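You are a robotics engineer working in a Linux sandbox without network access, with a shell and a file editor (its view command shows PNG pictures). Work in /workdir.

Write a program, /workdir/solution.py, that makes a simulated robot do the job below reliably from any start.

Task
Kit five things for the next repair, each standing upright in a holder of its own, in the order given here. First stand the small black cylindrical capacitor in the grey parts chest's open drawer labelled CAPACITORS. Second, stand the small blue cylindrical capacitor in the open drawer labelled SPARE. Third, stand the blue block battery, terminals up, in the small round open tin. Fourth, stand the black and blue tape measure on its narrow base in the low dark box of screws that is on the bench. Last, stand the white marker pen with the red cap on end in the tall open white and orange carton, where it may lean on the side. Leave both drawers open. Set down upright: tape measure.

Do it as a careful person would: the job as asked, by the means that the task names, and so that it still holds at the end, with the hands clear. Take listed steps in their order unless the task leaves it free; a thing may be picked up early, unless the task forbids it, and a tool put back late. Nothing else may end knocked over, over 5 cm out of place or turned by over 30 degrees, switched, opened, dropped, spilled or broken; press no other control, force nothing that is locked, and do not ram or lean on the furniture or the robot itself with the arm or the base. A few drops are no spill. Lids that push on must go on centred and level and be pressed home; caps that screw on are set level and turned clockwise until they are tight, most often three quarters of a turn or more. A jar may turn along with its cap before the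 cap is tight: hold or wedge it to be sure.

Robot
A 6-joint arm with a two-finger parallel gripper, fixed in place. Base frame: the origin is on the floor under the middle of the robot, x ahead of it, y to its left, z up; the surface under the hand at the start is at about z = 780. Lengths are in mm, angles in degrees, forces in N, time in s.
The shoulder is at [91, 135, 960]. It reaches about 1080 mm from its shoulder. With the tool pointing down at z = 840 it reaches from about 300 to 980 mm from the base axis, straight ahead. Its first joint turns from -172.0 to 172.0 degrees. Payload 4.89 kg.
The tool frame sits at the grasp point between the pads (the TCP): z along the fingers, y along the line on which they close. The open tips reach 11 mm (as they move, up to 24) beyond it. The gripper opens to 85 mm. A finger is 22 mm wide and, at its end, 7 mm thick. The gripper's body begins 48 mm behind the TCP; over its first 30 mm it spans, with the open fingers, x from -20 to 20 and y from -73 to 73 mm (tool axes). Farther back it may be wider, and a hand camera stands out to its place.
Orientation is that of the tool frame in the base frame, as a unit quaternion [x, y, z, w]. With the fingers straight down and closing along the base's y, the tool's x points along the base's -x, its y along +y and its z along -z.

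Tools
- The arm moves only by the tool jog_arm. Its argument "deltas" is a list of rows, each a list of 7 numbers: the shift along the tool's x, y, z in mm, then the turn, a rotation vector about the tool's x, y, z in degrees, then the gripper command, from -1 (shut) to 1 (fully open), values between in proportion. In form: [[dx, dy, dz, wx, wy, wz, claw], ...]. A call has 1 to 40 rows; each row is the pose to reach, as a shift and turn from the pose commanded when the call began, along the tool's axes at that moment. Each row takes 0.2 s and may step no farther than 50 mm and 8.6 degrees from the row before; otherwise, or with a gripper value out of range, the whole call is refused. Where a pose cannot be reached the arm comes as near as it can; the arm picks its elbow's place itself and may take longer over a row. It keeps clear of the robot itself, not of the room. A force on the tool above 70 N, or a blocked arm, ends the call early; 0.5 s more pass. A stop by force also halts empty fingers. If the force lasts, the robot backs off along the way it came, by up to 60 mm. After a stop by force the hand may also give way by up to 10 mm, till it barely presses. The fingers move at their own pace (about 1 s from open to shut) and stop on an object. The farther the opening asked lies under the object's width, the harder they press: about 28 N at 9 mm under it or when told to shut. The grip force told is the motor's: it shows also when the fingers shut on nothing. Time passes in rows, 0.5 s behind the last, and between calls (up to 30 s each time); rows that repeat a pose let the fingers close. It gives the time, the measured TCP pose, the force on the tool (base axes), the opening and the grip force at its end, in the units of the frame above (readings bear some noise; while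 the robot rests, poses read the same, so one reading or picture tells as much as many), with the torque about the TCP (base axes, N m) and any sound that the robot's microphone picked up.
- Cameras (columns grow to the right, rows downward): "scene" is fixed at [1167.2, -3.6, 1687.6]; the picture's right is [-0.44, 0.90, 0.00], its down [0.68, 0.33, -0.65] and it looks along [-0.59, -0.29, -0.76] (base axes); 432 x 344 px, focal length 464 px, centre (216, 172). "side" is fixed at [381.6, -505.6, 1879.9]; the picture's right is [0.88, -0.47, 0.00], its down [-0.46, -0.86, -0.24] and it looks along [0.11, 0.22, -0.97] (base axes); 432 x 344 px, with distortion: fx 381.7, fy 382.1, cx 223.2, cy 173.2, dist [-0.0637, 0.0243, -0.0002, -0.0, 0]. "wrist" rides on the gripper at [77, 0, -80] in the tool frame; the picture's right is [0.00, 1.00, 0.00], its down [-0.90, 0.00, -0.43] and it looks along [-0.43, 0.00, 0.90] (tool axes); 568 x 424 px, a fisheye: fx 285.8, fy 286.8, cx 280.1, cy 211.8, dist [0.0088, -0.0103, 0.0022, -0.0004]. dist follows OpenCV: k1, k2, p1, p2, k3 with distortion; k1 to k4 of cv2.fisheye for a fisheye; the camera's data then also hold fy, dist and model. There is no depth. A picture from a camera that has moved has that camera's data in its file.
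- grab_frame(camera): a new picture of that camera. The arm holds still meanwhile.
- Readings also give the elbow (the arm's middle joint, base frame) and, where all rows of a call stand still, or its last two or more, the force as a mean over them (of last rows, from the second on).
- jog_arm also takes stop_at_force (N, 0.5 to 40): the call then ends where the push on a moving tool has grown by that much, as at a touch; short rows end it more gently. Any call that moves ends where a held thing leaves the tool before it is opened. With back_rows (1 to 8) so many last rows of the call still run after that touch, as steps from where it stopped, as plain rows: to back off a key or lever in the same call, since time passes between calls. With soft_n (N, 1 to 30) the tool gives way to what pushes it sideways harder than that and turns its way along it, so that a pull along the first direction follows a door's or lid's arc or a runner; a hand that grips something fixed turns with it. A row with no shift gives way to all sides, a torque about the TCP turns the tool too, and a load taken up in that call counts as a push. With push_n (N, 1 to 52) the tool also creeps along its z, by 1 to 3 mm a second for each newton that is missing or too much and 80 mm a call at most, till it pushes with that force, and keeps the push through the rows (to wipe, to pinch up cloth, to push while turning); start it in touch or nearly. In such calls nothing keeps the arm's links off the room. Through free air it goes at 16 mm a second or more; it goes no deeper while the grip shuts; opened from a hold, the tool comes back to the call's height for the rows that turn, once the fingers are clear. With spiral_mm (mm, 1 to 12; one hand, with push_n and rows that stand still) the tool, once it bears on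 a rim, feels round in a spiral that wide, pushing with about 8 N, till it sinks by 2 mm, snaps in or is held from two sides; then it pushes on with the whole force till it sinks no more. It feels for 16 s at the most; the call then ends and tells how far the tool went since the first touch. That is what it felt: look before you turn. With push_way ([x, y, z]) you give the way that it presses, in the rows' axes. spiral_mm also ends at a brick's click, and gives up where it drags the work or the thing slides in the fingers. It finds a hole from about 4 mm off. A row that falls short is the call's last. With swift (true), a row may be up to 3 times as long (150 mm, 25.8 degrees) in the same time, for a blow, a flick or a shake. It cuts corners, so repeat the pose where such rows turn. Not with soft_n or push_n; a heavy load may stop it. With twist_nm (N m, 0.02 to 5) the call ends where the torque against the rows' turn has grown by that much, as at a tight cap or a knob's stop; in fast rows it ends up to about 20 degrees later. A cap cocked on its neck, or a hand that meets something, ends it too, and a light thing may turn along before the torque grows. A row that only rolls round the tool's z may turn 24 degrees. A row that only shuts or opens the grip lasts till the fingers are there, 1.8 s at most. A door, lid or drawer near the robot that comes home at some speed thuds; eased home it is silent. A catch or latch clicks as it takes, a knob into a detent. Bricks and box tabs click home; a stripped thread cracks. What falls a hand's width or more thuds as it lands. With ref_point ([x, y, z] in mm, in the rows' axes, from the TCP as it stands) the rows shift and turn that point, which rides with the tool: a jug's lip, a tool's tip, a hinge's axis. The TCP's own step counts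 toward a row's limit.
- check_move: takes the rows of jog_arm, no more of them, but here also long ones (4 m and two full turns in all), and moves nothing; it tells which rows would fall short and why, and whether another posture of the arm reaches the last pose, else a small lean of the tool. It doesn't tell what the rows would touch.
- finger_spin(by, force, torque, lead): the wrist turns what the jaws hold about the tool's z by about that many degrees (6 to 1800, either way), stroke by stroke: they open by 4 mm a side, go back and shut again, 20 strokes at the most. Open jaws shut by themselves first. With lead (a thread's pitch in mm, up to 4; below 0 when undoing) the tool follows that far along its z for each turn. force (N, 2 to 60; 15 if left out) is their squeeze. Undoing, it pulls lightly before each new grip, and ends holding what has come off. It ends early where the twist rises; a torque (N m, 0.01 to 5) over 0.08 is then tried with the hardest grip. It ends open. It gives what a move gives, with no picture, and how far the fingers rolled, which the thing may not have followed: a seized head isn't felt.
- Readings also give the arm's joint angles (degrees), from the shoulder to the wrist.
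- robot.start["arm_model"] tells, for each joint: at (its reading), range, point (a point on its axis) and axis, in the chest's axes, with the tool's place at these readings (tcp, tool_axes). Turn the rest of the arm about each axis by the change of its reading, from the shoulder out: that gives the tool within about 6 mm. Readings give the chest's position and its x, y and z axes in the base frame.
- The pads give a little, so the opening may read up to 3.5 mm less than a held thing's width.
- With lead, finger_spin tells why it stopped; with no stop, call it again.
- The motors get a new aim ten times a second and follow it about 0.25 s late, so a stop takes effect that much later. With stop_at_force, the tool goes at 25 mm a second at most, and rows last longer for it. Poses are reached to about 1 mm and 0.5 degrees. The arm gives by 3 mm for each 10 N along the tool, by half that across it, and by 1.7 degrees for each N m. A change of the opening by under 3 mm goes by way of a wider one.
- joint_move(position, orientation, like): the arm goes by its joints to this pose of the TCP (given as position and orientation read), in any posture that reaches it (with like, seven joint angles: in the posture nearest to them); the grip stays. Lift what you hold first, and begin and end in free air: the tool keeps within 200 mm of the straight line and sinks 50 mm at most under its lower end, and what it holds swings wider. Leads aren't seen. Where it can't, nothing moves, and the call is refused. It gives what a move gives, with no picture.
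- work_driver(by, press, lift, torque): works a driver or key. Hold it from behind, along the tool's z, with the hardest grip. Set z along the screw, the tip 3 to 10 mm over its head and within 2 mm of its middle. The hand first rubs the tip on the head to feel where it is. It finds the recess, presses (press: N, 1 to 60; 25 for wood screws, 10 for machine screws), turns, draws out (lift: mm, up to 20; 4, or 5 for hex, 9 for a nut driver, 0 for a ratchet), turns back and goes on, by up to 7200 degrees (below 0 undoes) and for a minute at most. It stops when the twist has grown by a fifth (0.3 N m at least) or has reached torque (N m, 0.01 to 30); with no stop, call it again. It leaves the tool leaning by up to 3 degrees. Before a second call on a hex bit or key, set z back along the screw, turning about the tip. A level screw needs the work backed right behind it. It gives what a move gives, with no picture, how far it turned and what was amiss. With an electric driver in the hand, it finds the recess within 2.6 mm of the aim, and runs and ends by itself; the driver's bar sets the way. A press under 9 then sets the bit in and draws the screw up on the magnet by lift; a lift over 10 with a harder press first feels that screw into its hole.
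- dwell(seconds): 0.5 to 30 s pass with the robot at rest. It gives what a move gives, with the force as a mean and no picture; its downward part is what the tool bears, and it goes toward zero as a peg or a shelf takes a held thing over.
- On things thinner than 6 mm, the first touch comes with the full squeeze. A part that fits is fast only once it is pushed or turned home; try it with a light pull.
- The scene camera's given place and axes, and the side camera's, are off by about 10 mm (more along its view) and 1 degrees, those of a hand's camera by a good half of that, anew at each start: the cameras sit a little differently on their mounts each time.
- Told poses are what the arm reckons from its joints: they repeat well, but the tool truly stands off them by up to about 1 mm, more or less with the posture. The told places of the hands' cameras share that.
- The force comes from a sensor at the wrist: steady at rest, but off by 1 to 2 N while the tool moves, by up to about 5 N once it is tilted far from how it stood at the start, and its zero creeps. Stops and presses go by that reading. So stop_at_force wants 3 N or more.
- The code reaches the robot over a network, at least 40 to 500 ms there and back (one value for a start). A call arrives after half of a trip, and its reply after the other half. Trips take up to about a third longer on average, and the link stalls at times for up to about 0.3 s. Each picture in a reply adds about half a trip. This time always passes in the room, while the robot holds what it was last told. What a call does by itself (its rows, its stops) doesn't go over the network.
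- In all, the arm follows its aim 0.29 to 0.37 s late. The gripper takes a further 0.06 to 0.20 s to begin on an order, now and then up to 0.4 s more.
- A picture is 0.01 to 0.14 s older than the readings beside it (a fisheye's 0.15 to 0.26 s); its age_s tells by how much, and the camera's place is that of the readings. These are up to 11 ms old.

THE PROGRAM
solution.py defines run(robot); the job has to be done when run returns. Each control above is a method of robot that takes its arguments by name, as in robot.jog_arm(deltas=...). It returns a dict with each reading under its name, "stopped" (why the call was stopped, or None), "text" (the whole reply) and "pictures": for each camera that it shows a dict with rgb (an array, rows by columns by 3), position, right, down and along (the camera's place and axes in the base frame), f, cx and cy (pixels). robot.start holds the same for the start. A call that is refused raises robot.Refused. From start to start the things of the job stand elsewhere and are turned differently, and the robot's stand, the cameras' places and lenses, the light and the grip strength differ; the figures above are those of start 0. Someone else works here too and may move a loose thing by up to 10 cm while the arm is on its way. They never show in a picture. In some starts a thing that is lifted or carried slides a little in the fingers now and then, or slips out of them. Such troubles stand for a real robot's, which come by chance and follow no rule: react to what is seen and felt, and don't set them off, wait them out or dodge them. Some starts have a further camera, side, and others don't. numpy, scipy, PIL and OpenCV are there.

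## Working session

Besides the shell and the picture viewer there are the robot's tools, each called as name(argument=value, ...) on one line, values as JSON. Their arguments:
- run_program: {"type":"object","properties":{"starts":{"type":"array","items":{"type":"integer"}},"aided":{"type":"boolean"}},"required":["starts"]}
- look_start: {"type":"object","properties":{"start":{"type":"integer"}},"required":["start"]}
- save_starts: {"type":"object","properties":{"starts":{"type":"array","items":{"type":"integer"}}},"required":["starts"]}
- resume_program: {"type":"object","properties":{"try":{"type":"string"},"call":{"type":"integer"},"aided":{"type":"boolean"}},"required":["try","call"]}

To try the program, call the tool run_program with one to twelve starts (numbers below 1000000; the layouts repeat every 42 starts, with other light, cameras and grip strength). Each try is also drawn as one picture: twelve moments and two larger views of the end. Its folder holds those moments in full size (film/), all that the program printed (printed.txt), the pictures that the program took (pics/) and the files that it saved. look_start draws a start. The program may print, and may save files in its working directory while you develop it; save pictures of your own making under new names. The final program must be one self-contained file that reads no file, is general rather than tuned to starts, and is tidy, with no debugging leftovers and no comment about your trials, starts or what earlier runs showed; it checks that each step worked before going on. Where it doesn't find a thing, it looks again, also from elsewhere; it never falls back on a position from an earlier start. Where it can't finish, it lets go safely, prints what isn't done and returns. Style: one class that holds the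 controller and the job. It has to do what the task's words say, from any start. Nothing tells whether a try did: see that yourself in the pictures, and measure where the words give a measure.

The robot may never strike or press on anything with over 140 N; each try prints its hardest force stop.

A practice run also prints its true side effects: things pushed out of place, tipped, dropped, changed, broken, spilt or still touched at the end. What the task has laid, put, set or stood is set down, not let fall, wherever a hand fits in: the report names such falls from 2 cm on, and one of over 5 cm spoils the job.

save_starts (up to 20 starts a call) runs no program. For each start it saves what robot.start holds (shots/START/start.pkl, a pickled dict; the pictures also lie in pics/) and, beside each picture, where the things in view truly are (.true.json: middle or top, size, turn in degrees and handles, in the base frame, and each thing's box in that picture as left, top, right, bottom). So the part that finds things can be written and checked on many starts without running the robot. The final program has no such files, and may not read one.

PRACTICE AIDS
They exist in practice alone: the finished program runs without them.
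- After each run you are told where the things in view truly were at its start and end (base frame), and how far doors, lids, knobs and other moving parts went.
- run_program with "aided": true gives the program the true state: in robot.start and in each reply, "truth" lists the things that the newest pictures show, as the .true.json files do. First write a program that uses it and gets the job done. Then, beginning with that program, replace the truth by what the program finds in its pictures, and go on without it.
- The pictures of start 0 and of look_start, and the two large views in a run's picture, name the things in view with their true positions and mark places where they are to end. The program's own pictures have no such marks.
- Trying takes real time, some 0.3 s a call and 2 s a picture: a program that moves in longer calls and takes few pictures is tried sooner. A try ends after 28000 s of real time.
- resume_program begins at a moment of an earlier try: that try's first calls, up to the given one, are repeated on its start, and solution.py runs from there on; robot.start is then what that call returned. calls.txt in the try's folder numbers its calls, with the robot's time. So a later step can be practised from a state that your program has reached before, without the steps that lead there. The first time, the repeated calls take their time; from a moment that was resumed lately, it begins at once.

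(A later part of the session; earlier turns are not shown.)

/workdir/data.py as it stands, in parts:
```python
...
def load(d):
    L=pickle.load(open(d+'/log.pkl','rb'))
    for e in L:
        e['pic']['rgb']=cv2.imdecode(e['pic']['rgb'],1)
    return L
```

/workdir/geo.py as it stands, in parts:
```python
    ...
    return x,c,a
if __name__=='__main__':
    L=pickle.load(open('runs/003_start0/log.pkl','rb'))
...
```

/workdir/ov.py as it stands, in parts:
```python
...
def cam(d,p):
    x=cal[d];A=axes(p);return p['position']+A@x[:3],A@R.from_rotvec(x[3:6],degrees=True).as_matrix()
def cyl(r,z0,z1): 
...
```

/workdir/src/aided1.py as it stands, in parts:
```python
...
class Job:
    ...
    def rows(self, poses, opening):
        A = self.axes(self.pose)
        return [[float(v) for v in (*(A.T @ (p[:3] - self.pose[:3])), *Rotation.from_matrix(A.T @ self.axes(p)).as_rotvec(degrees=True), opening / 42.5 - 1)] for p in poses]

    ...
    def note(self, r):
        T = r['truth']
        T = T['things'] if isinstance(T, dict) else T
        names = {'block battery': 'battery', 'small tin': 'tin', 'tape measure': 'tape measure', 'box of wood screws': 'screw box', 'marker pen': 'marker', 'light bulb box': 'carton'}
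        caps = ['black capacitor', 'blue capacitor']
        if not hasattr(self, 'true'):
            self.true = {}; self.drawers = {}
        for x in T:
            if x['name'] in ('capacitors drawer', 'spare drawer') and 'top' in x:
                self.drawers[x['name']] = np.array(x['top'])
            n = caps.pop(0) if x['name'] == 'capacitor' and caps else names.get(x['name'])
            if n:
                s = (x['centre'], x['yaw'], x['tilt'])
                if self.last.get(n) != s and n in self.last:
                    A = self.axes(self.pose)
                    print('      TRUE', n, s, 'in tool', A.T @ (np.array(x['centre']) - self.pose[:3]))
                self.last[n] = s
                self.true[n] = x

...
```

View /workdir/v/a.png

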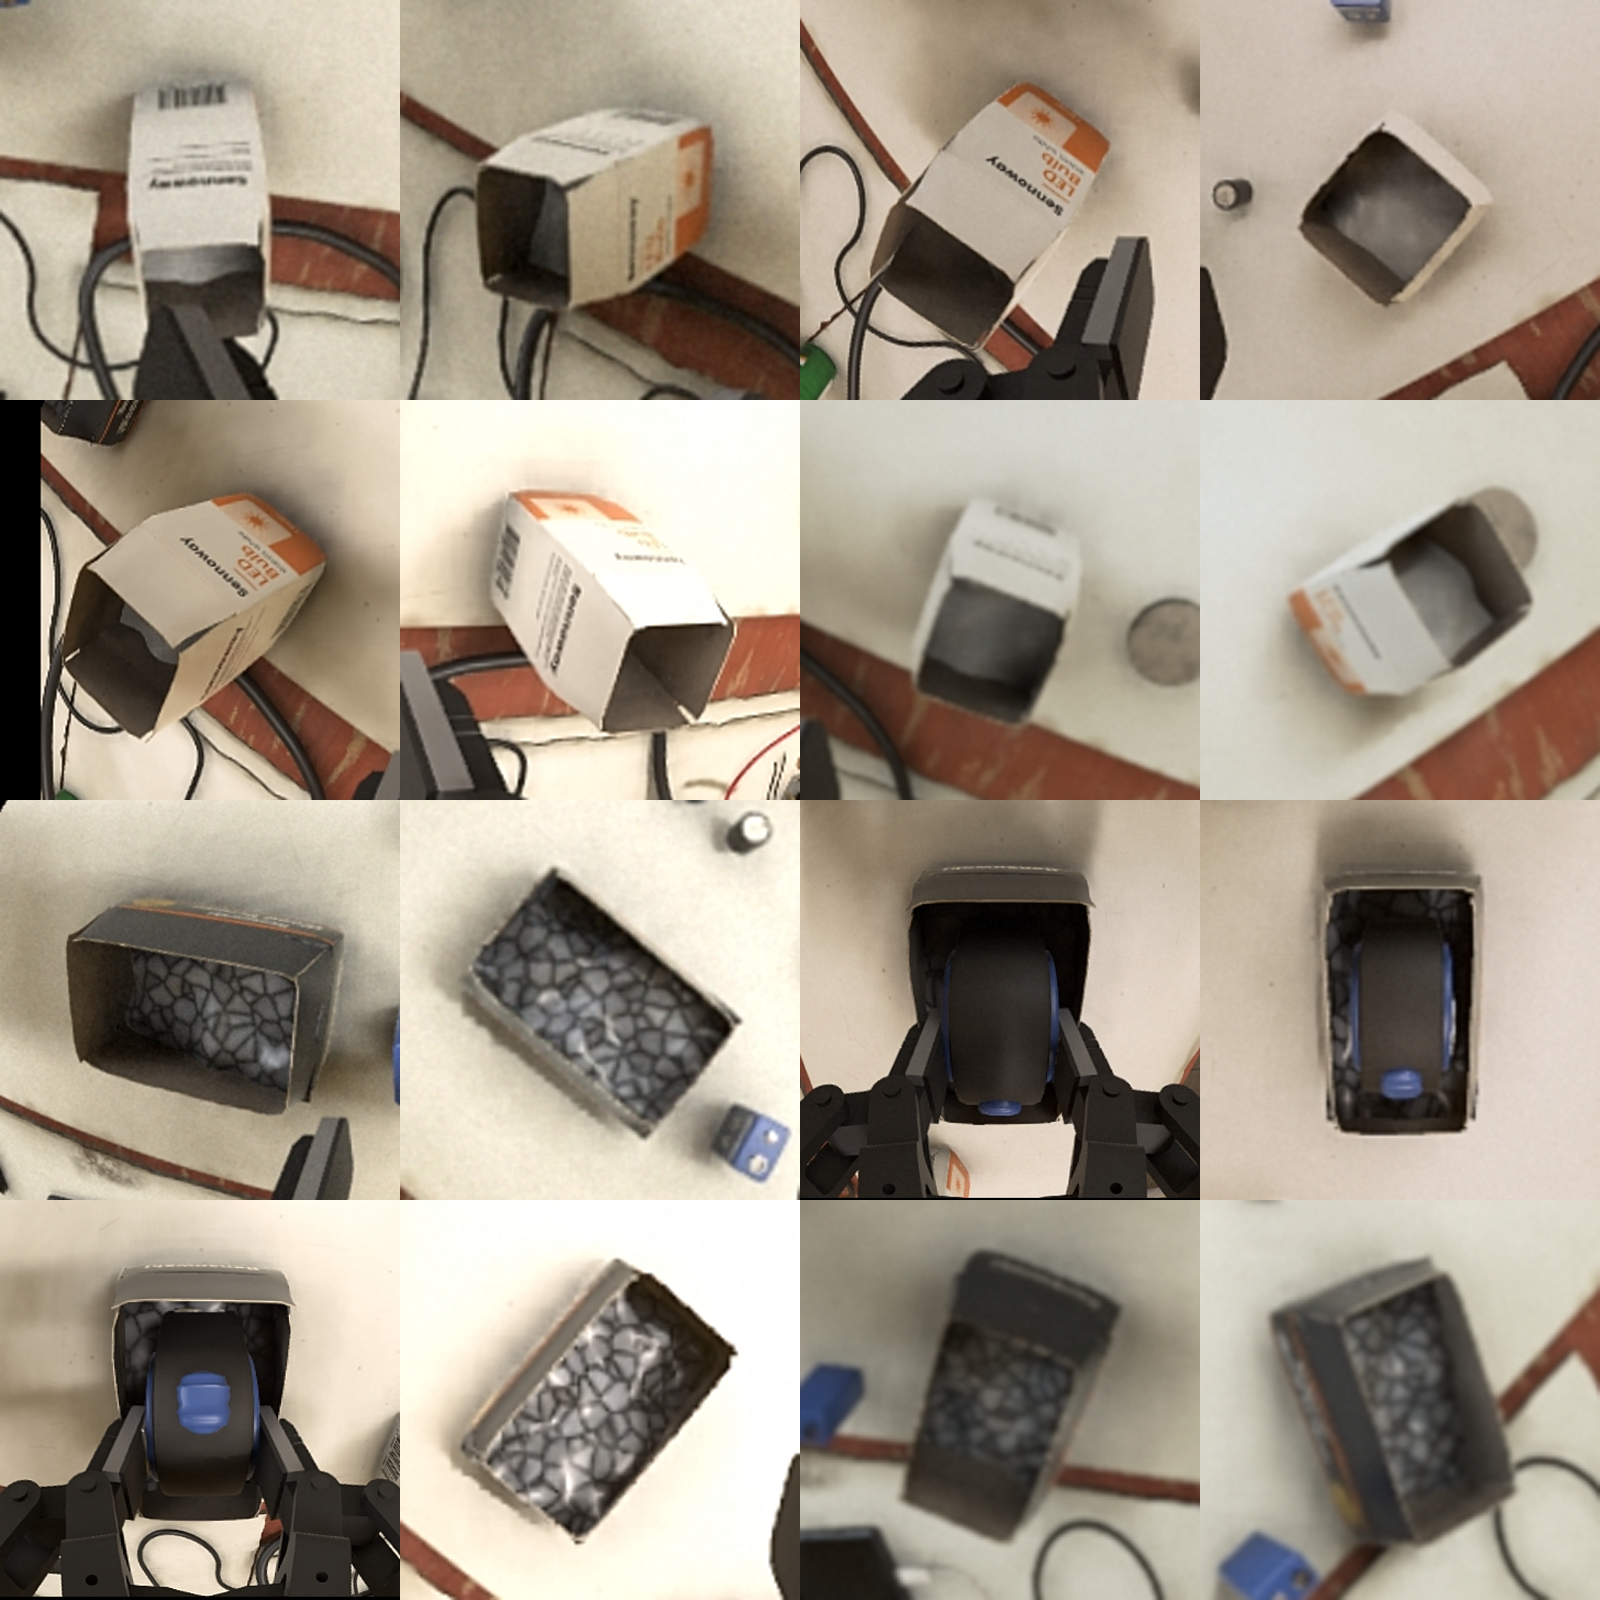

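```bash
mkdir -p /workdir/src && cd /workdir && cat > src/vis0.py <<'E'
import math, pickle, glob, time
from types import SimpleNamespace as NS
import cv2
import numpy as np
from scipy.spatial.transform import Rotation
np.set_printoptions(suppress=True, precision=2, linewidth=170)
def heading(deg):
    return np.array([math.cos(math.radians(deg)), math.sin(math.radians(deg)), 0.0])
def wrap(deg, period=360.0):
    return (deg + period / 2) % period - period / 2
def block(a, b, *zs):
    return np.array([(i * a / 2, j * b / 2, z) for i in (-1, 1) for j in (-1, 1) for z in zs], float)
def rod(r, *zs):
    return np.array([r * heading(a) + [0, 0, z] for a in range(0, 360, 15) for z in zs])
def project(v, P):
    q = (P - v.eye) @ v.axes
    r = np.hypot(q[..., 0], q[..., 1]) + 1e-9
    t = np.arctan2(r, q[..., 2]); k = v.dist; t2=t*t
    s = t * (1 + t2*(k[0] + t2*(k[1] + t2*(k[2] + t2*k[3])))) / r
    return v.centre + v.focal * q[..., :2] * s[..., None]
def tip(opening):
    return math.sqrt(57.5 ** 2 - (opening / 2 - 5.7) ** 2) - 33
def axes(pose):
    return Rotation.from_euler('ZYX', [pose[3], 180 - pose[4], pose[5]], degrees=True).as_matrix()
def view(p, x, pose, opening):
    u, _, w = np.linalg.svd(np.array([p['right'], p['down'], p['along']]).T); A = u @ w
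    v = NS(eye=p['position'] + A @ x[:3], axes=A @ Rotation.from_rotvec(x[3:6], degrees=True).as_matrix(), dist=p['dist'], centre=np.array([p['cx'], p['cy']]), focal=np.array([p['f'], p['fy']]), rgb=p['rgb'])
    rgb = cv2.GaussianBlur(p['rgb'].astype(np.float32), (0, 0), 0.6)
    low = rgb.min(2)
    a, b = np.percentile(low, [80, 97])
    white = rgb[(low >= a) & (low <= b)].mean(0)
    n = rgb / white
    r, g, b = n.transpose(2, 0, 1)
    v.n = n
    v.ink = np.clip(1 - n.min(2), 0.0, 1)
    v.blue = np.clip((b - r) / (b + r + 0.15) * 2.5, 0, 1)
    v.red = np.clip((r - g) / (r + g + 0.15) * 2, 0, 1)
    yy, xx = np.mgrid[:low.shape[0], :low.shape[1]]
    seen = (np.hypot(xx - p['cx'], yy - p['cy']) < 1.04 * p['f']).astype(np.uint8)
    T = axes(pose); w = opening / 2; t = tip(opening)
    for s in (-1, 1):
        for part in ([(w - 1.5, t + 2, 13), (w + 9, t + 2, 13), (w - 1.5, t - 50, 15), (w + 33, t - 48, 16)], [(w + 8, t - 36, 18), (w + 36, t - 44, 18), (68, -75, 22), (0, -60, 22)]):
            P = np.array([(i * x_, s * y, z) for y, z, x_ in part for i in (-1, 1)])
            P = (P[:, None] + np.linspace(0, 1, 4)[:, None, None, None] * (P[None] - P[:, None])).reshape(-1, 3)
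            cv2.fillConvexPoly(seen, cv2.convexHull(project(v, P @ T.T + pose[:3]).astype(np.int32)), 0)
    v.seen = seen.astype(np.float32)
    return v
def sample(img, uv):
    m = uv.reshape(-1, uv.shape[-2], 2).astype(np.float32)
    return cv2.remap(img, m, None, cv2.INTER_LINEAR).reshape(uv.shape[:-1] + img.shape[2:])
def outline(v, pts, n=48):
    q = (pts - v.eye) @ v.axes
    if q[:, 2].min() < 10: return None
    flat = q[:, :2] / q[:, 2:]
    k = cv2.convexHull(flat.astype(np.float32), returnPoints=False).ravel()
    ring = pts[np.r_[k, k[0]]]
    run = np.r_[0, np.cumsum(np.linalg.norm(np.diff(project(v, ring), axis=0), axis=1))]
    at = (np.arange(n) + 0.5) / n * run[-1]
    P, Q = (np.stack([np.interp(a, run, c) for c in ring.T], 1) for a in (at, at + 0.05))
    uv = project(v, P); t = project(v, Q) - uv
    return P, uv, t[:, ::-1] * [1, -1] / np.linalg.norm(t, axis=1, keepdims=True)
def place(pts, s):
    return pts @ Rotation.from_euler('z', s[3], degrees=True).as_matrix().T + s[:3]
def edges(views, parts, s, reach):
    E, J = [], []
    for v in views:
        for pts, cue in parts:
            o = outline(v, place(pts, s))
            if o is None: continue
            P, uv, n = o
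            ok = sample(v.seen, uv[None])[0] > 0.99
            if ok.sum() < 12: continue
            P, uv, n = P[ok], uv[ok], n[ok]
            moves = [[1, 0, 0], [0, 1, 0], np.cross([0, 0, math.radians(1)], P - s[:3])]
            J.append(np.stack([((project(v, P + m) - uv) * n).sum(1) for m in moves], 1))
            line = sample(getattr(v, cue), uv[:, None] + n[:, None] * np.arange(-reach - 1.5, reach + 1.6, 0.5)[:, None])
            E.append(line[:, :-6] + line[:, 1:-5] + line[:, 2:-4] - line[:, 4:-2] - line[:, 5:-1] - line[:, 6:])
    return (np.vstack(E) / 3, np.vstack(J)) if E else (None, None)
def fit(views, parts, s, spans, turn):
    s = np.array(s, float); score = 0
    for span in spans:
        reach = 30
        E, J = edges(views, parts, s, reach)
        if E is None: return s, 0.0
        g = np.linspace(-span, span, 9)
        D = np.array(np.meshgrid(g, g, g * turn if turn else [0])).reshape(3, -1)
        k = np.clip((J @ D + reach) * 2, 0, 4 * reach - 1e-3); i = k.astype(int); f = k - i
        E = np.clip(E, -0.1, 0.4)
        sc = (np.take_along_axis(E, i, 1) * (1 - f) + np.take_along_axis(E, i + 1, 1) * f).mean(0)
        s[[0, 1, 3]] += D[:, sc.argmax()]; score = sc.max()
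    return s, score
def tape(a=35, h=67, b=15):
    P = [(-a, 0), (a, 0)] + [(a * math.cos(t), 33 + (h - 33) * math.sin(t)) for t in np.linspace(0, np.pi, 13)]
    return np.array([(x, y, z) for x, z in P for y in (-b, b)])
def xrod(r, *xs): return rod(r, *xs)[:, [2, 0, 1]] + [0, 0, 9]
def runs():
    from data import load
    cal = pickle.load(open('cal.pkl', 'rb'))
    for d in sorted(cal):
        L = load(d)
        for e in L: e['v'] = view(e['pic'], cal[d], e['pose'], e['opening'])
        yield d, L
E
cat > t1.py <<'E'
import sys; sys.path.insert(0,'src')
from vis0 import *
from scipy.optimize import minimize
R=[]
for d,L in runs():
    if not R:
        ims=[]
        for e in [L[0],L[3],L[9],L[10],L[11],L[12]]:
            im=e['v'].rgb[...,::-1].copy(); im[...,1]=np.where(e['v'].seen<.5,im[...,1]//2+100,im[...,1]); ims.append(im)
        cv2.imwrite('v/a.png',np.vstack([np.hstack(ims[:3]),np.hstack(ims[3:])]))
    R.append((d,L[:7])); print(d,[ (n,x['tilt']) for n,x in L[6]['true'].items() if x['tilt']>1], len(L[6]['true']))
def score(name,parts):
    out=[]
    for d,L in R:
        t=L[6]['true'][name]
        s,sc=fit([e['v'] for e in L],parts,[*t['centre'][:2],780,t['yaw']],[1.5],0.0)
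        out.append(sc)
    return np.mean(out)
for name,f,x0 in [('screw box',lambda x:[(np.vstack([block(x[0],x[1],0,x[2]),block(x[3],x[4],x[5])]),'ink')],[110,70,36,102,60,52]),
                  ('carton',lambda x:[(block(x[0],x[1],x[2]),'ink')],[52,52,115]),
                  ('tape measure',lambda x:[(tape(*x),'ink')],[35,67,15]),
                  ('tin',lambda x:[(rod(x[0],0,x[1]),'ink')],[24,38]),
                  ('black capacitor',lambda x:[(rod(x[0],0,x[1]),'ink')],[8,25]),
                  ('battery',lambda x:[(block(x[0],x[1],0,x[2]),'blue')],[26,17.5,45]),
                  ('marker',lambda x:[(xrod(x[0],x[1],x[2]),'red'),(xrod(x[3],-x[4],-x[5]),'red')],[9,20,67.5,8,67.5,61])]:
    x0=np.array(x0,float)
    r=minimize(lambda x:-score(name,f(x)),x0,method='Nelder-Mead',options=dict(initial_simplex=np.vstack([x0,x0-2*np.eye(len(x0))]),maxfev=110,xatol=.2,fatol=1e-3))
    print(name,r.x,-r.fun,score(name,f(x0)),flush=True)
E
time python3 t1.py
```

```text
runs/004_start0 [] 8
runs/004_start1 [] 8
runs/004_start5 [] 8
runs/005_start10 [] 8
runs/005_start2 [] 8
runs/005_start3 [] 8
runs/005_start4 [] 8
runs/005_start6 [] 8
runs/005_start7 [] 8
runs/005_start8 [] 8
runs/005_start9 [] 8
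screw box [105.19  67.71  22.74  97.39  52.26  55.51] 0.20606309287000546 0.14660540756171728
carton [ 50.97  46.96 120.02] 0.25242968337442456 0.1184576853522782
tape measure [34.56 66.12 15.41] 0.19742173984811162 0.1946098794590842
tin [23.46 37.62] 0.27312749854470186 0.2628425930048212
black capacitor [ 7.95 25.44] 0.23755693404962636 0.2371183937987423
battery [23.16 14.74 44.33] 0.2336375856294444 0.17757536749347605
marker [ 8.26 22.73 65.55  7.33 67.04 61.64] 0.29010531174290655 0.26885383407367663
real	0m31.660s
user	0m30.377s
sys	0m1.318s
```

View /workdir/v/a.png

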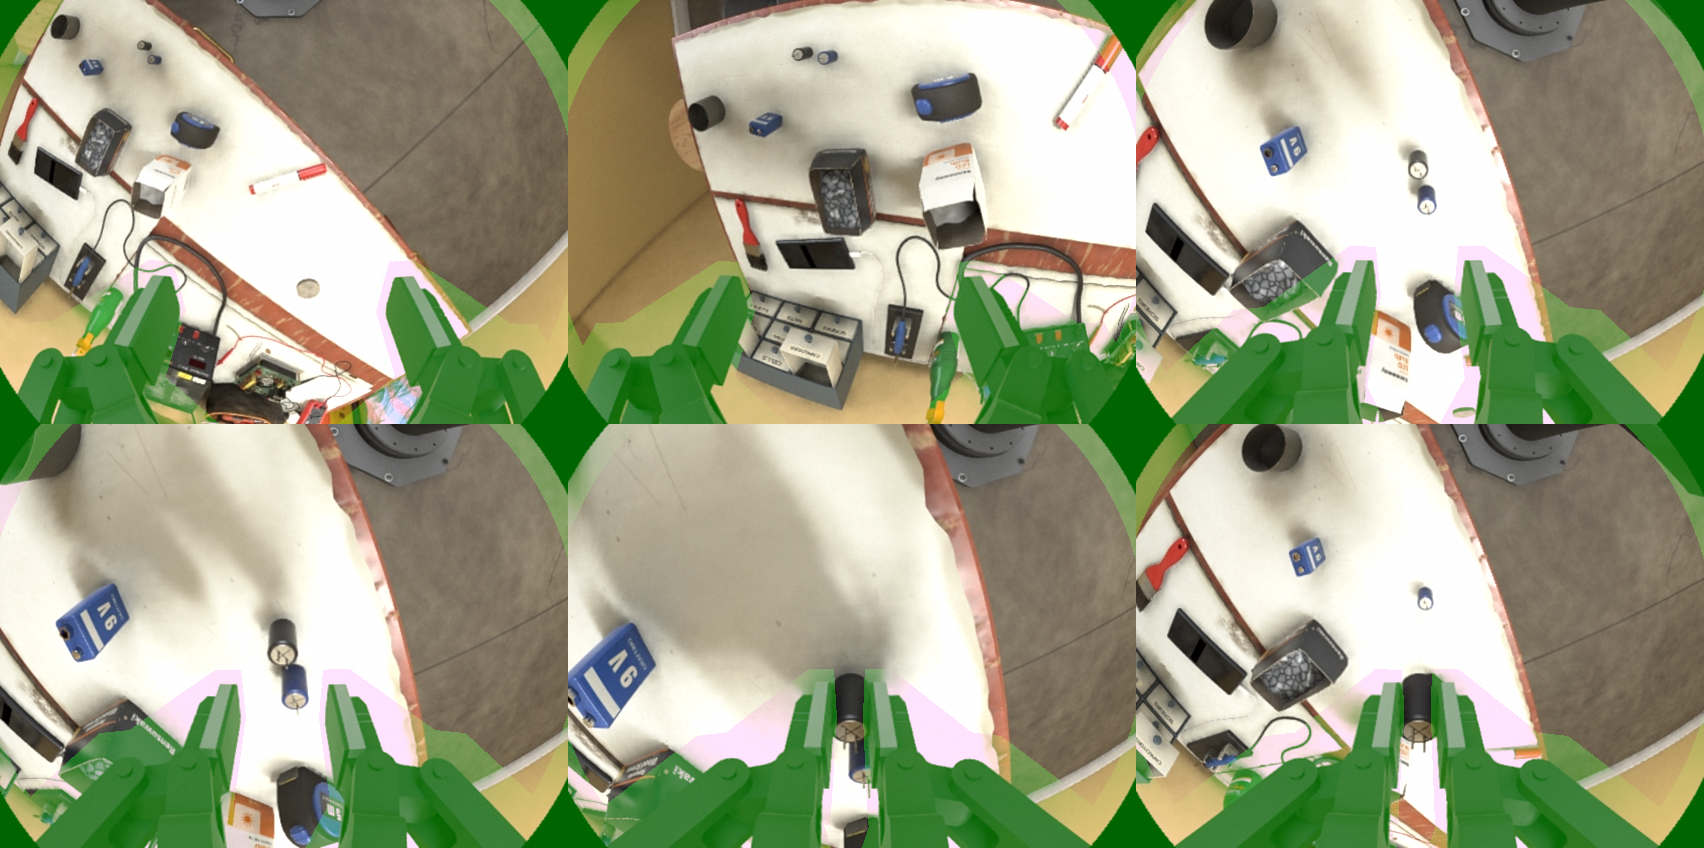

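```bash
cd /workdir && cat > src/vis1.py <<'E'
from vis0 import *
T=780.
def lie(P,axis,lift):
    # own z becomes +x
    if axis: P=P[:,[1,0,2]]
    return np.c_[P[:,2]-P[:,2].max()/2,P[:,1],lift-P[:,0]]
K={
 'screw box':dict(parts=[np.vstack([block(106,68,0,28),block(98,54,54)])],level=20,cue='ink',sym=180),
 'carton':dict(parts=[block(49,49,119)],level=119,cue='ink',sym=90),
 'tape measure':dict(parts=[tape(34.6,66.3,15.4)],level=25,cue='ink',sym=180),
 'tin':dict(parts=[rod(23.6,0,37.7)],level=25,cue='ink',sym=0),
 'battery':dict(parts=[block(25.5,17,0,44.5)],level=25,cue='blue',sym=180),
 'marker':dict(parts=[xrod(8.8,21,66.5),xrod(7.8,-67.3,-61.3)],level=9,cue='red',sym=360),
 'capacitor':dict(parts=[rod(8,0,25.3)],level=8,cue='ink',sym=0),
}
def agreed(views,cue,P):
    vals=[]
    for v in views:
        uv=project(v,P)
        vals.append(np.where(sample(v.seen,uv)>0.99,sample(getattr(v,cue),uv),9))
    vals=np.sort(vals,0);n=(vals<9).sum(0)
    return np.where(n>0,np.take_along_axis(vals,(n[None]>3).astype(int),0)[0],0).astype(np.float32)
def propose(k,views,P,allowed,cell,count=6):
    m=agreed(views,k['cue'],P+[0,0,k['level']])
    m=np.minimum(m,0.6)
    best=np.full(m.shape,-9,np.float32);arg=np.zeros(m.shape)
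    r=int(max(np.hypot(p[:,0],p[:,1]).max() for p in k['parts'])/cell)+6
    for yaw in range(0,k['sym'] or 1,10):
        ins=np.zeros((2*r+1,2*r+1),np.uint8)
        for p in k['parts']:
            q=place(p,[0,0,0,yaw])[:,:2]/cell+r
            cv2.fillConvexPoly(ins,cv2.convexHull((q*16).astype(np.int32)),1,shift=4)
        ring=cv2.dilate(ins,cv2.getStructuringElement(2,(9,9)))-cv2.dilate(ins,np.ones((3,3),np.uint8))
        s=cv2.filter2D(m,-1,(ins/ins.sum()-ring/ring.sum()).astype(np.float32))
        arg[s>best]=yaw;best=np.maximum(best,s)
    best[~allowed]=-9
    out=[]
    for _ in range(count):
        i=np.unravel_index(best.argmax(),best.shape)
        out.append((np.r_[P[i],arg[i]],best[i]))
        best[np.linalg.norm(P-P[i],axis=2)<16]=-9
    return out,m
def judge(k,views,s):
    parts=[(p,'ink') for p in k['parts']]
    E,J=edges(views,parts,s,1)
    if E is None: return 0,0,0,0
    share=np.clip(E.max(1)/0.15,-.3,1).mean()
    acc=[]
    for v in views:
        for p in k['parts']:
            o=outline(v,place(p,s))
            if o is None: continue
            c=o[1].mean(0);uv=np.vstack([c+(o[1]-c)*f for f in (.3,.55,.8)])[None]
            ok=sample(v.seen,uv)[0]>.99
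            acc.append(np.stack([sample(getattr(v,c),uv)[0] for c in ('ink','blue','red')],1)[ok])
    return (share,*np.vstack(acc).mean(0))
if __name__=='__main__':
  U,V=heading(45),heading(-45)
  for d,L in runs():
    views=[e['v'] for e in L[:7]];tr=L[6]['true'];dr=L[8]['drawers']['capacitors drawer']
    cell=2.5
    X,Y=np.meshgrid(np.arange(100,950,cell),np.arange(-520,450,cell));P=np.dstack([X,Y,X*0+T])
    u,v=(P-dr)@U,(P-dr)@V
    allowed=(u>-270)&(u<700)&(v>-550)&(v<-165)
    print(d);t0=time.time()
    for n,k in K.items():
        pr,m=propose(k,views,P,allowed,cell)
        res=[]
        for s,sc in pr:
            s,c=fit(views,[(p,'ink') for p in k['parts']],s,[6,2,.6],(40/np.hypot(*k['parts'][0][:,:2].T).max()) if k['sym'] else 0)
            near=min(tr,key=lambda a:np.hypot(*(tr[a]['centre'][:2]-s[:2])));e=s[:2]-tr[near]['centre'][:2]
            j=judge(k,views,s)
            res.append((j[0],sc,np.array(j),near,e,wrap(s[3]-tr[near]['yaw'],k['sym']) if k['sym'] else 0,s))
        res.sort(key=lambda a:-a[0]*a[1])
        good=[r for r in res if n in r[3] and np.hypot(*r[4])<5]
        bad=[r for r in res if not(n in r[3] and np.hypot(*r[4])<5)]
        seen=set();line=f'  {n[:8]:8s}'
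        for r in good:
            if r[3] in seen: continue
            seen.add(r[3]);line+=f' {r[1]:.2f} {r[2]} e{r[4].round(1)} {r[5]:.1f}'
            k_=r[6];p=place(np.vstack(k['parts']),k_);h=cv2.convexHull(((p[:,:2]-[100,-520])/cell).astype(np.int32));mm=np.zeros(X.shape,np.uint8);cv2.fillConvexPoly(mm,h,1);allowed&=cv2.dilate(mm,np.ones((5,5),np.uint8))==0
        if bad: r=bad[0];line+=f' || {r[1]:.2f} {r[2]} {r[3][:5]} {np.hypot(*r[4]):.0f}'
        print(line.replace('0.','.'))
    print(time.time()-t0)
E
cd /workdir && PYTHONPATH=src:. python3 src/vis1.py
```

```text
Traceback (most recent call last):
  File "/workdir/src/vis1.py", line 1, in <module>
    from vis0 import *
  File "/workdir/src/vis0.py", line 3, in <module>
    import cv2
ModuleNotFoundError: No module named 'cv2'
```

```bash
cd /workdir && echo $PYTHONPATH && PYTHONPATH=$PYTHONPATH:src:. python3 src/vis1.py
```

```text
runs/004_start0
  screw bo || .33 [.43 .56 .   .3 ] marke 283
  carton   .41 [.81 .65 .   .06] e[2.5 . ] .2 || .24 [.47 .63 .   .11] screw 127
  tape mea .36 [.91 .69 .11 .03] e[ .2 -1. ] -.1 || .29 [.63 .7  .11 .03] tape  8
  tin      .39 [.97 .78 .   .05] e[ .2 -.1] .0 || .25 [.61 .3  .   .05] marke 244
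  battery  .32 [.95 .61 .44 .  ] e[-.5 -1. ] 2.9 || .12 [.71 .61 .41 .  ] batte 7
  marker   .46 [.95 .59 .   .6 ] e[-.5 -2. ] -.4 || .40 [.47 .63 .   .39] marke 85
  capacito .31 [.91 .48 .   .02] e[.5 . ] .0 .34 [.84 .47 .11 .01] e[ .5 -.5] .0 || .32 [.48 .65 .   .22] carto 88
1.8336398601531982
runs/004_start1
  screw bo || .32 [.5  .59 .   .36] tape  221
  carton   .29 [.76 .71 .   .11] e[ 1.5 -1. ] .8 || .25 [.33 .63 .   .19] carto 27
  tape mea .38 [.86 .67 .11 .06] e[-1.5  .2] 4.9 || .36 [.55 .64 .   .06] tin 13
  tin      .44 [.97 .76 .   .07] e[-1.  .] .0 || .26 [.63 .72 .   .06] tin 8
  battery  .31 [.81 .55 .43 .  ] e[-.4 -1. ] 5.7 || .08 [.48 .46 .28 .01] batte 11
  marker   .42 [.93 .67 .   .68] e[ .  -.5] -.1 || .42 [.55 .41 .   .43] marke 87
  capacito .33 [.81 .5  .   .05] e[-.5 -1. ] .0 || .27 [.55 .77 .   .46] tin 172
1.467442512512207
runs/004_start5
  screw bo .29 [.9  .66 .03 .02] e[-.6  .6] -1.2 || .30 [.37 .46 .08 .02] tape  23
  carton   .33 [.77 .74 .   .08] e[-1.5  1. ] -.2 || .33 [.17 .54 .   .15] batte 147
  tape mea .29 [.9  .68 .16 .03] e[-1.   1.5] .1 || .35 [.51 .63 .   .05] tin 14
  tin      .42 [.96 .76 .   .05] e[-1.   .5] .0 || .29 [.61 .35 .   .06] carto 213
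  battery  .39 [.97 .61 .48 .  ] e[-1.  1.] 4.1 || .08 [.63 .58 .46 .  ] batte 7
  marker   .44 [.97 .56 .   .57] e[-1.5 -.5] .2 || .40 [.61 .69 .   .47] marke 88
  capacito .35 [.96 .51 .15 .  ] e[-2.  1.] .0 || .26 [.38 .48 .   .16] screw 122
1.5589783191680908
runs/005_start10
  screw bo || .31 [.55 .66 .   .25] carto 199
  carton   .47 [.88 .68 .   .05] e[ 1.5 -.5] -.2 || .24 [.41 .65 .   .05] carto 5
  tape mea || .27 [.46 .64 .   .03] tin 14
  tin      .34 [.95 .76 .   .02] e[-.5  . ] .0 || .28 [.53 .71 .17 .02] tape  18
  battery  .31 [.81 .51 .42 .  ] e[-.5 -.5] 5.2 || .14 [.57 .48 .3  .  ] batte 13
  marker   .44 [.76 .63 .   .64] e[-1.5 -1.5] -.2 || .36 [.51 .71 .   .33] tin 160
  capacito .29 [.92 .43 .2  .  ] e[-.5 -1. ] .0 .28 [.93 .45 .01 .01] e[-.5 -.5] .0 || .32 [.63 .69 .   .67] tin 174
1.5285260677337646
runs/005_start2
  screw bo .38 [.94 .66 .03 .02] e[ .  -.5] -.0 || .32 [.65 .65 .03 .02] screw 12
  carton   .48 [.9  .75 .   .08] e[-1.  .] .0 || .24 [.64 .73 .   .09] carto 6
  tape mea || .28 [.51 .67 .   .05] tin 14
  tin      .34 [.98 .78 .   .05] e[-1.  .] .0 || .29 [.63 .36 .   .06] marke 192
  battery  .28 [.95 .52 .42 .  ] e[-.5 -.2] 2.4 || .12 [.28 .29 .24 .  ] batte 20
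  marker   .41 [.74 .58 .   .49] e[4.5 .5] -4.9 || .43 [.43 .3  .02 .33] marke 86
  capacito .32 [1.   .54 .   .05] e[-1.  -.5] .0 || .28 [.46 .58 .   .23] screw 158
1.7042310237884521
runs/005_start3
  screw bo .30 [.8  .66 .02 .02] e[1. .] .2 || .32 [.59 .69 .   .28] carto 178
  carton   .48 [.86 .69 .   .09] e[1.5 1. ] .0 || .24 [.46 .66 .   .09] carto 7
  tape mea .25 [.74 .71 .08 .03] e[-.1 -.9] -.6 || .27 [.44 .7  .   .44] marke 255
  tin      .20 [.86 .78 .   .06] e[.5 . ] .0 || .21 [.56 .83 .   .08] screw 213
  battery  .23 [.63 .5  .41 .  ] e[-3.6 -1.8] -67.6 || .07 [.63 .51 .4  .  ] batte 6
  marker   .44 [.78 .72 .   .68] e[ 1.7 -1.3] 1.1 || .43 [.73 .55 .   .57] marke 89
  capacito .27 [.99 .49 .   .03] e[-.5 -.5] .0 || .29 [.49 .57 .   .25] carto 184
1.5295183658599854
runs/005_start4
  screw bo || .32 [.53 .58 .   .34] marke 285
  carton   .35 [.9  .76 .   .08] e[-1. -1.] 1.3 || .29 [.33 .61 .   .18] screw 144
  tape mea || .27 [.46 .68 .   .43] marke 267
  tin      .28 [.96 .77 .   .05] e[-1. -1.] .0 || .22 [.53 .69 .12 .04] tape  14
  battery  .40 [.92 .63 .49 .  ] e[-1.  -1.5] -2.0 || .14 [.78 .62 .46 .  ] batte 6
  marker   .46 [.89 .57 .   .58] e[ 1.5 -2. ] -.6 || .35 [.55 .54 .   .41] marke 87
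  capacito .37 [.92 .5  .01 .03] e[-1.  -1.5] .0 .32 [.95 .54 .18 .01] e[-.5 -1.5] .0 || .26 [.42 .61 .   .23] tin 104
1.564523696899414
runs/005_start6
  screw bo .31 [.91 .62 .02 .02] e[. 1.] -.3 || .27 [.69 .61 .02 .02] screw 12
  carton   .36 [.75 .71 .   .06] e[-.3  1.8] .1 || .24 [.41 .69 .   .11] carto 14
  tape mea || .33 [.55 .63 .   .04] tin 13
  tin      .41 [.95 .76 .   .04] e[.5 .5] .0 || .29 [.64 .36 .   .06] marke 169
  battery  .35 [.85 .57 .5  .  ] e[ .5 -.5] -.4 || .08 [.6  .57 .46 .  ] batte 6
  marker   .44 [.97 .63 .   .6 ] e[. 1.] .4 || .39 [.51 .38 .   .39] marke 88
  capacito .34 [.99 .59 .14 .02] e[ 1.  -.5] .0 .32 [.92 .42 .01 .02] e[1.  .5] .0 || .28 [.51 .57 .   .21] tin 145
1.5377840995788574
runs/005_start7
  screw bo .35 [.89 .69 .05 .01] e[-1.  -1.5] .6 || .33 [.69 .68 .05 .02] screw 9
  carton   .29 [.84 .69 .01 .05] e[-1.7  1. ] -.1 || .28 [.32 .6  .   .37] marke 228
  tape mea .46 [.88 .71 .11 .03] e[-.5 -.5] .9 || .31 [.62 .7  .11 .02] tape  9
  tin      .29 [.98 .78 .   .04] e[-.5  . ] .0 || .32 [.65 .35 .   .04] marke 166
  battery  .33 [.82 .65 .49 .  ] e[-1.  -1.3] -1.9 || .11 [.33 .53 .38 .  ] batte 9
  marker   .44 [.86 .67 .   .67] e[-2.5 -1. ] -.8 || .41 [.48 .5  .   .45] tin 151
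  capacito .30 [.91 .47 .01 .02] e[-.5 -1. ] .0 || .29 [.42 .59 .   .21] screw 137
1.5172250270843506
runs/005_start8
  screw bo || .29 [.65 .65 .02 .02] screw 8
  carton   .49 [.9  .72 .   .07] e[-2.  -1.5] .4 || .24 [.58 .7  .   .07] carto 6
  tape mea .30 [.86 .67 .1  .03] e[-1.  -.5] 1.4 || .32 [.56 .63 .   .03] tin 14
  tin      .42 [.95 .76 .   .04] e[-1.   .5] .0 || .24 [.77 .74 .   .04] tin 6
  battery  .31 [.77 .56 .45 .  ] e[-1.  .] -2.3 || .10 [.46 .51 .39 .  ] batte 10
  marker   .47 [.87 .57 .   .56] e[-2.  1.] .1 || .42 [.65 .54 .   .38] marke 85
  capacito .36 [1.   .56 .   .03] e[-1.  .] .0 || .29 [.45 .5  .   .22] carto 146
1.5289461612701416
runs/005_start9
  screw bo || .32 [.54 .68 .   .27] screw 180
  carton   .32 [.8  .71 .   .07] e[.  1.1] 2.1 || .26 [.44 .67 .   .13] carto 18
  tape mea .29 [.8  .7  .19 .02] e[-.5 -1. ] -7.9 || .28 [.66 .71 .01 .03] screw 38
  tin      .45 [.97 .78 .   .05] e[-1.5 -1. ] .0 || .23 [.6  .73 .   .04] tin 9
  battery  .53 [.8  .69 .63 .  ] e[-.5 -1. ] 5.6 || .09 [.59 .68 .58 .01] batte 7
  marker   .43 [.92 .61 .   .59] e[-2.5 -1. ] -.7 || .39 [.62 .63 .02 .43] tape  72
  capacito .29 [.97 .55 .14 .01] e[-1.5 -1.5] .0 .28 [.77 .51 .01 .02] e[-1.  -.5] .0 || .30 [.44 .55 .   .18] batte 180
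1.581007719039917
```

```bash
cd /workdir && cat > t2.py <<'E'
import sys; sys.path.insert(0,'src')
from vis1 import *
U,V=heading(45),heading(-45);rows=[]
for d,L in runs():
    if d[-6:] not in('start0','start4','start9','tart10'): continue
    views=[e['v'] for e in L[:7]];dr=L[8]['drawers']['capacitors drawer']
    u,v=np.meshgrid(np.arange(-320,700,2.),np.arange(-580,-130,2.));P=u[...,None]*U+v[...,None]*V+[*dr[:2],780]
    rows.append(np.hstack([agreed(views,'ink',P+[0,0,z]) for z in (0,20,45)]))
cv2.imwrite('v/a.png',255-np.vstack(rows)*300)
E
python3 t2.py
```

```text
[ WARN:0@15.402] global loadsave.cpp:1063 imwrite_ Unsupported depth image for selected encoder is fallbacked to CV_8U.
```

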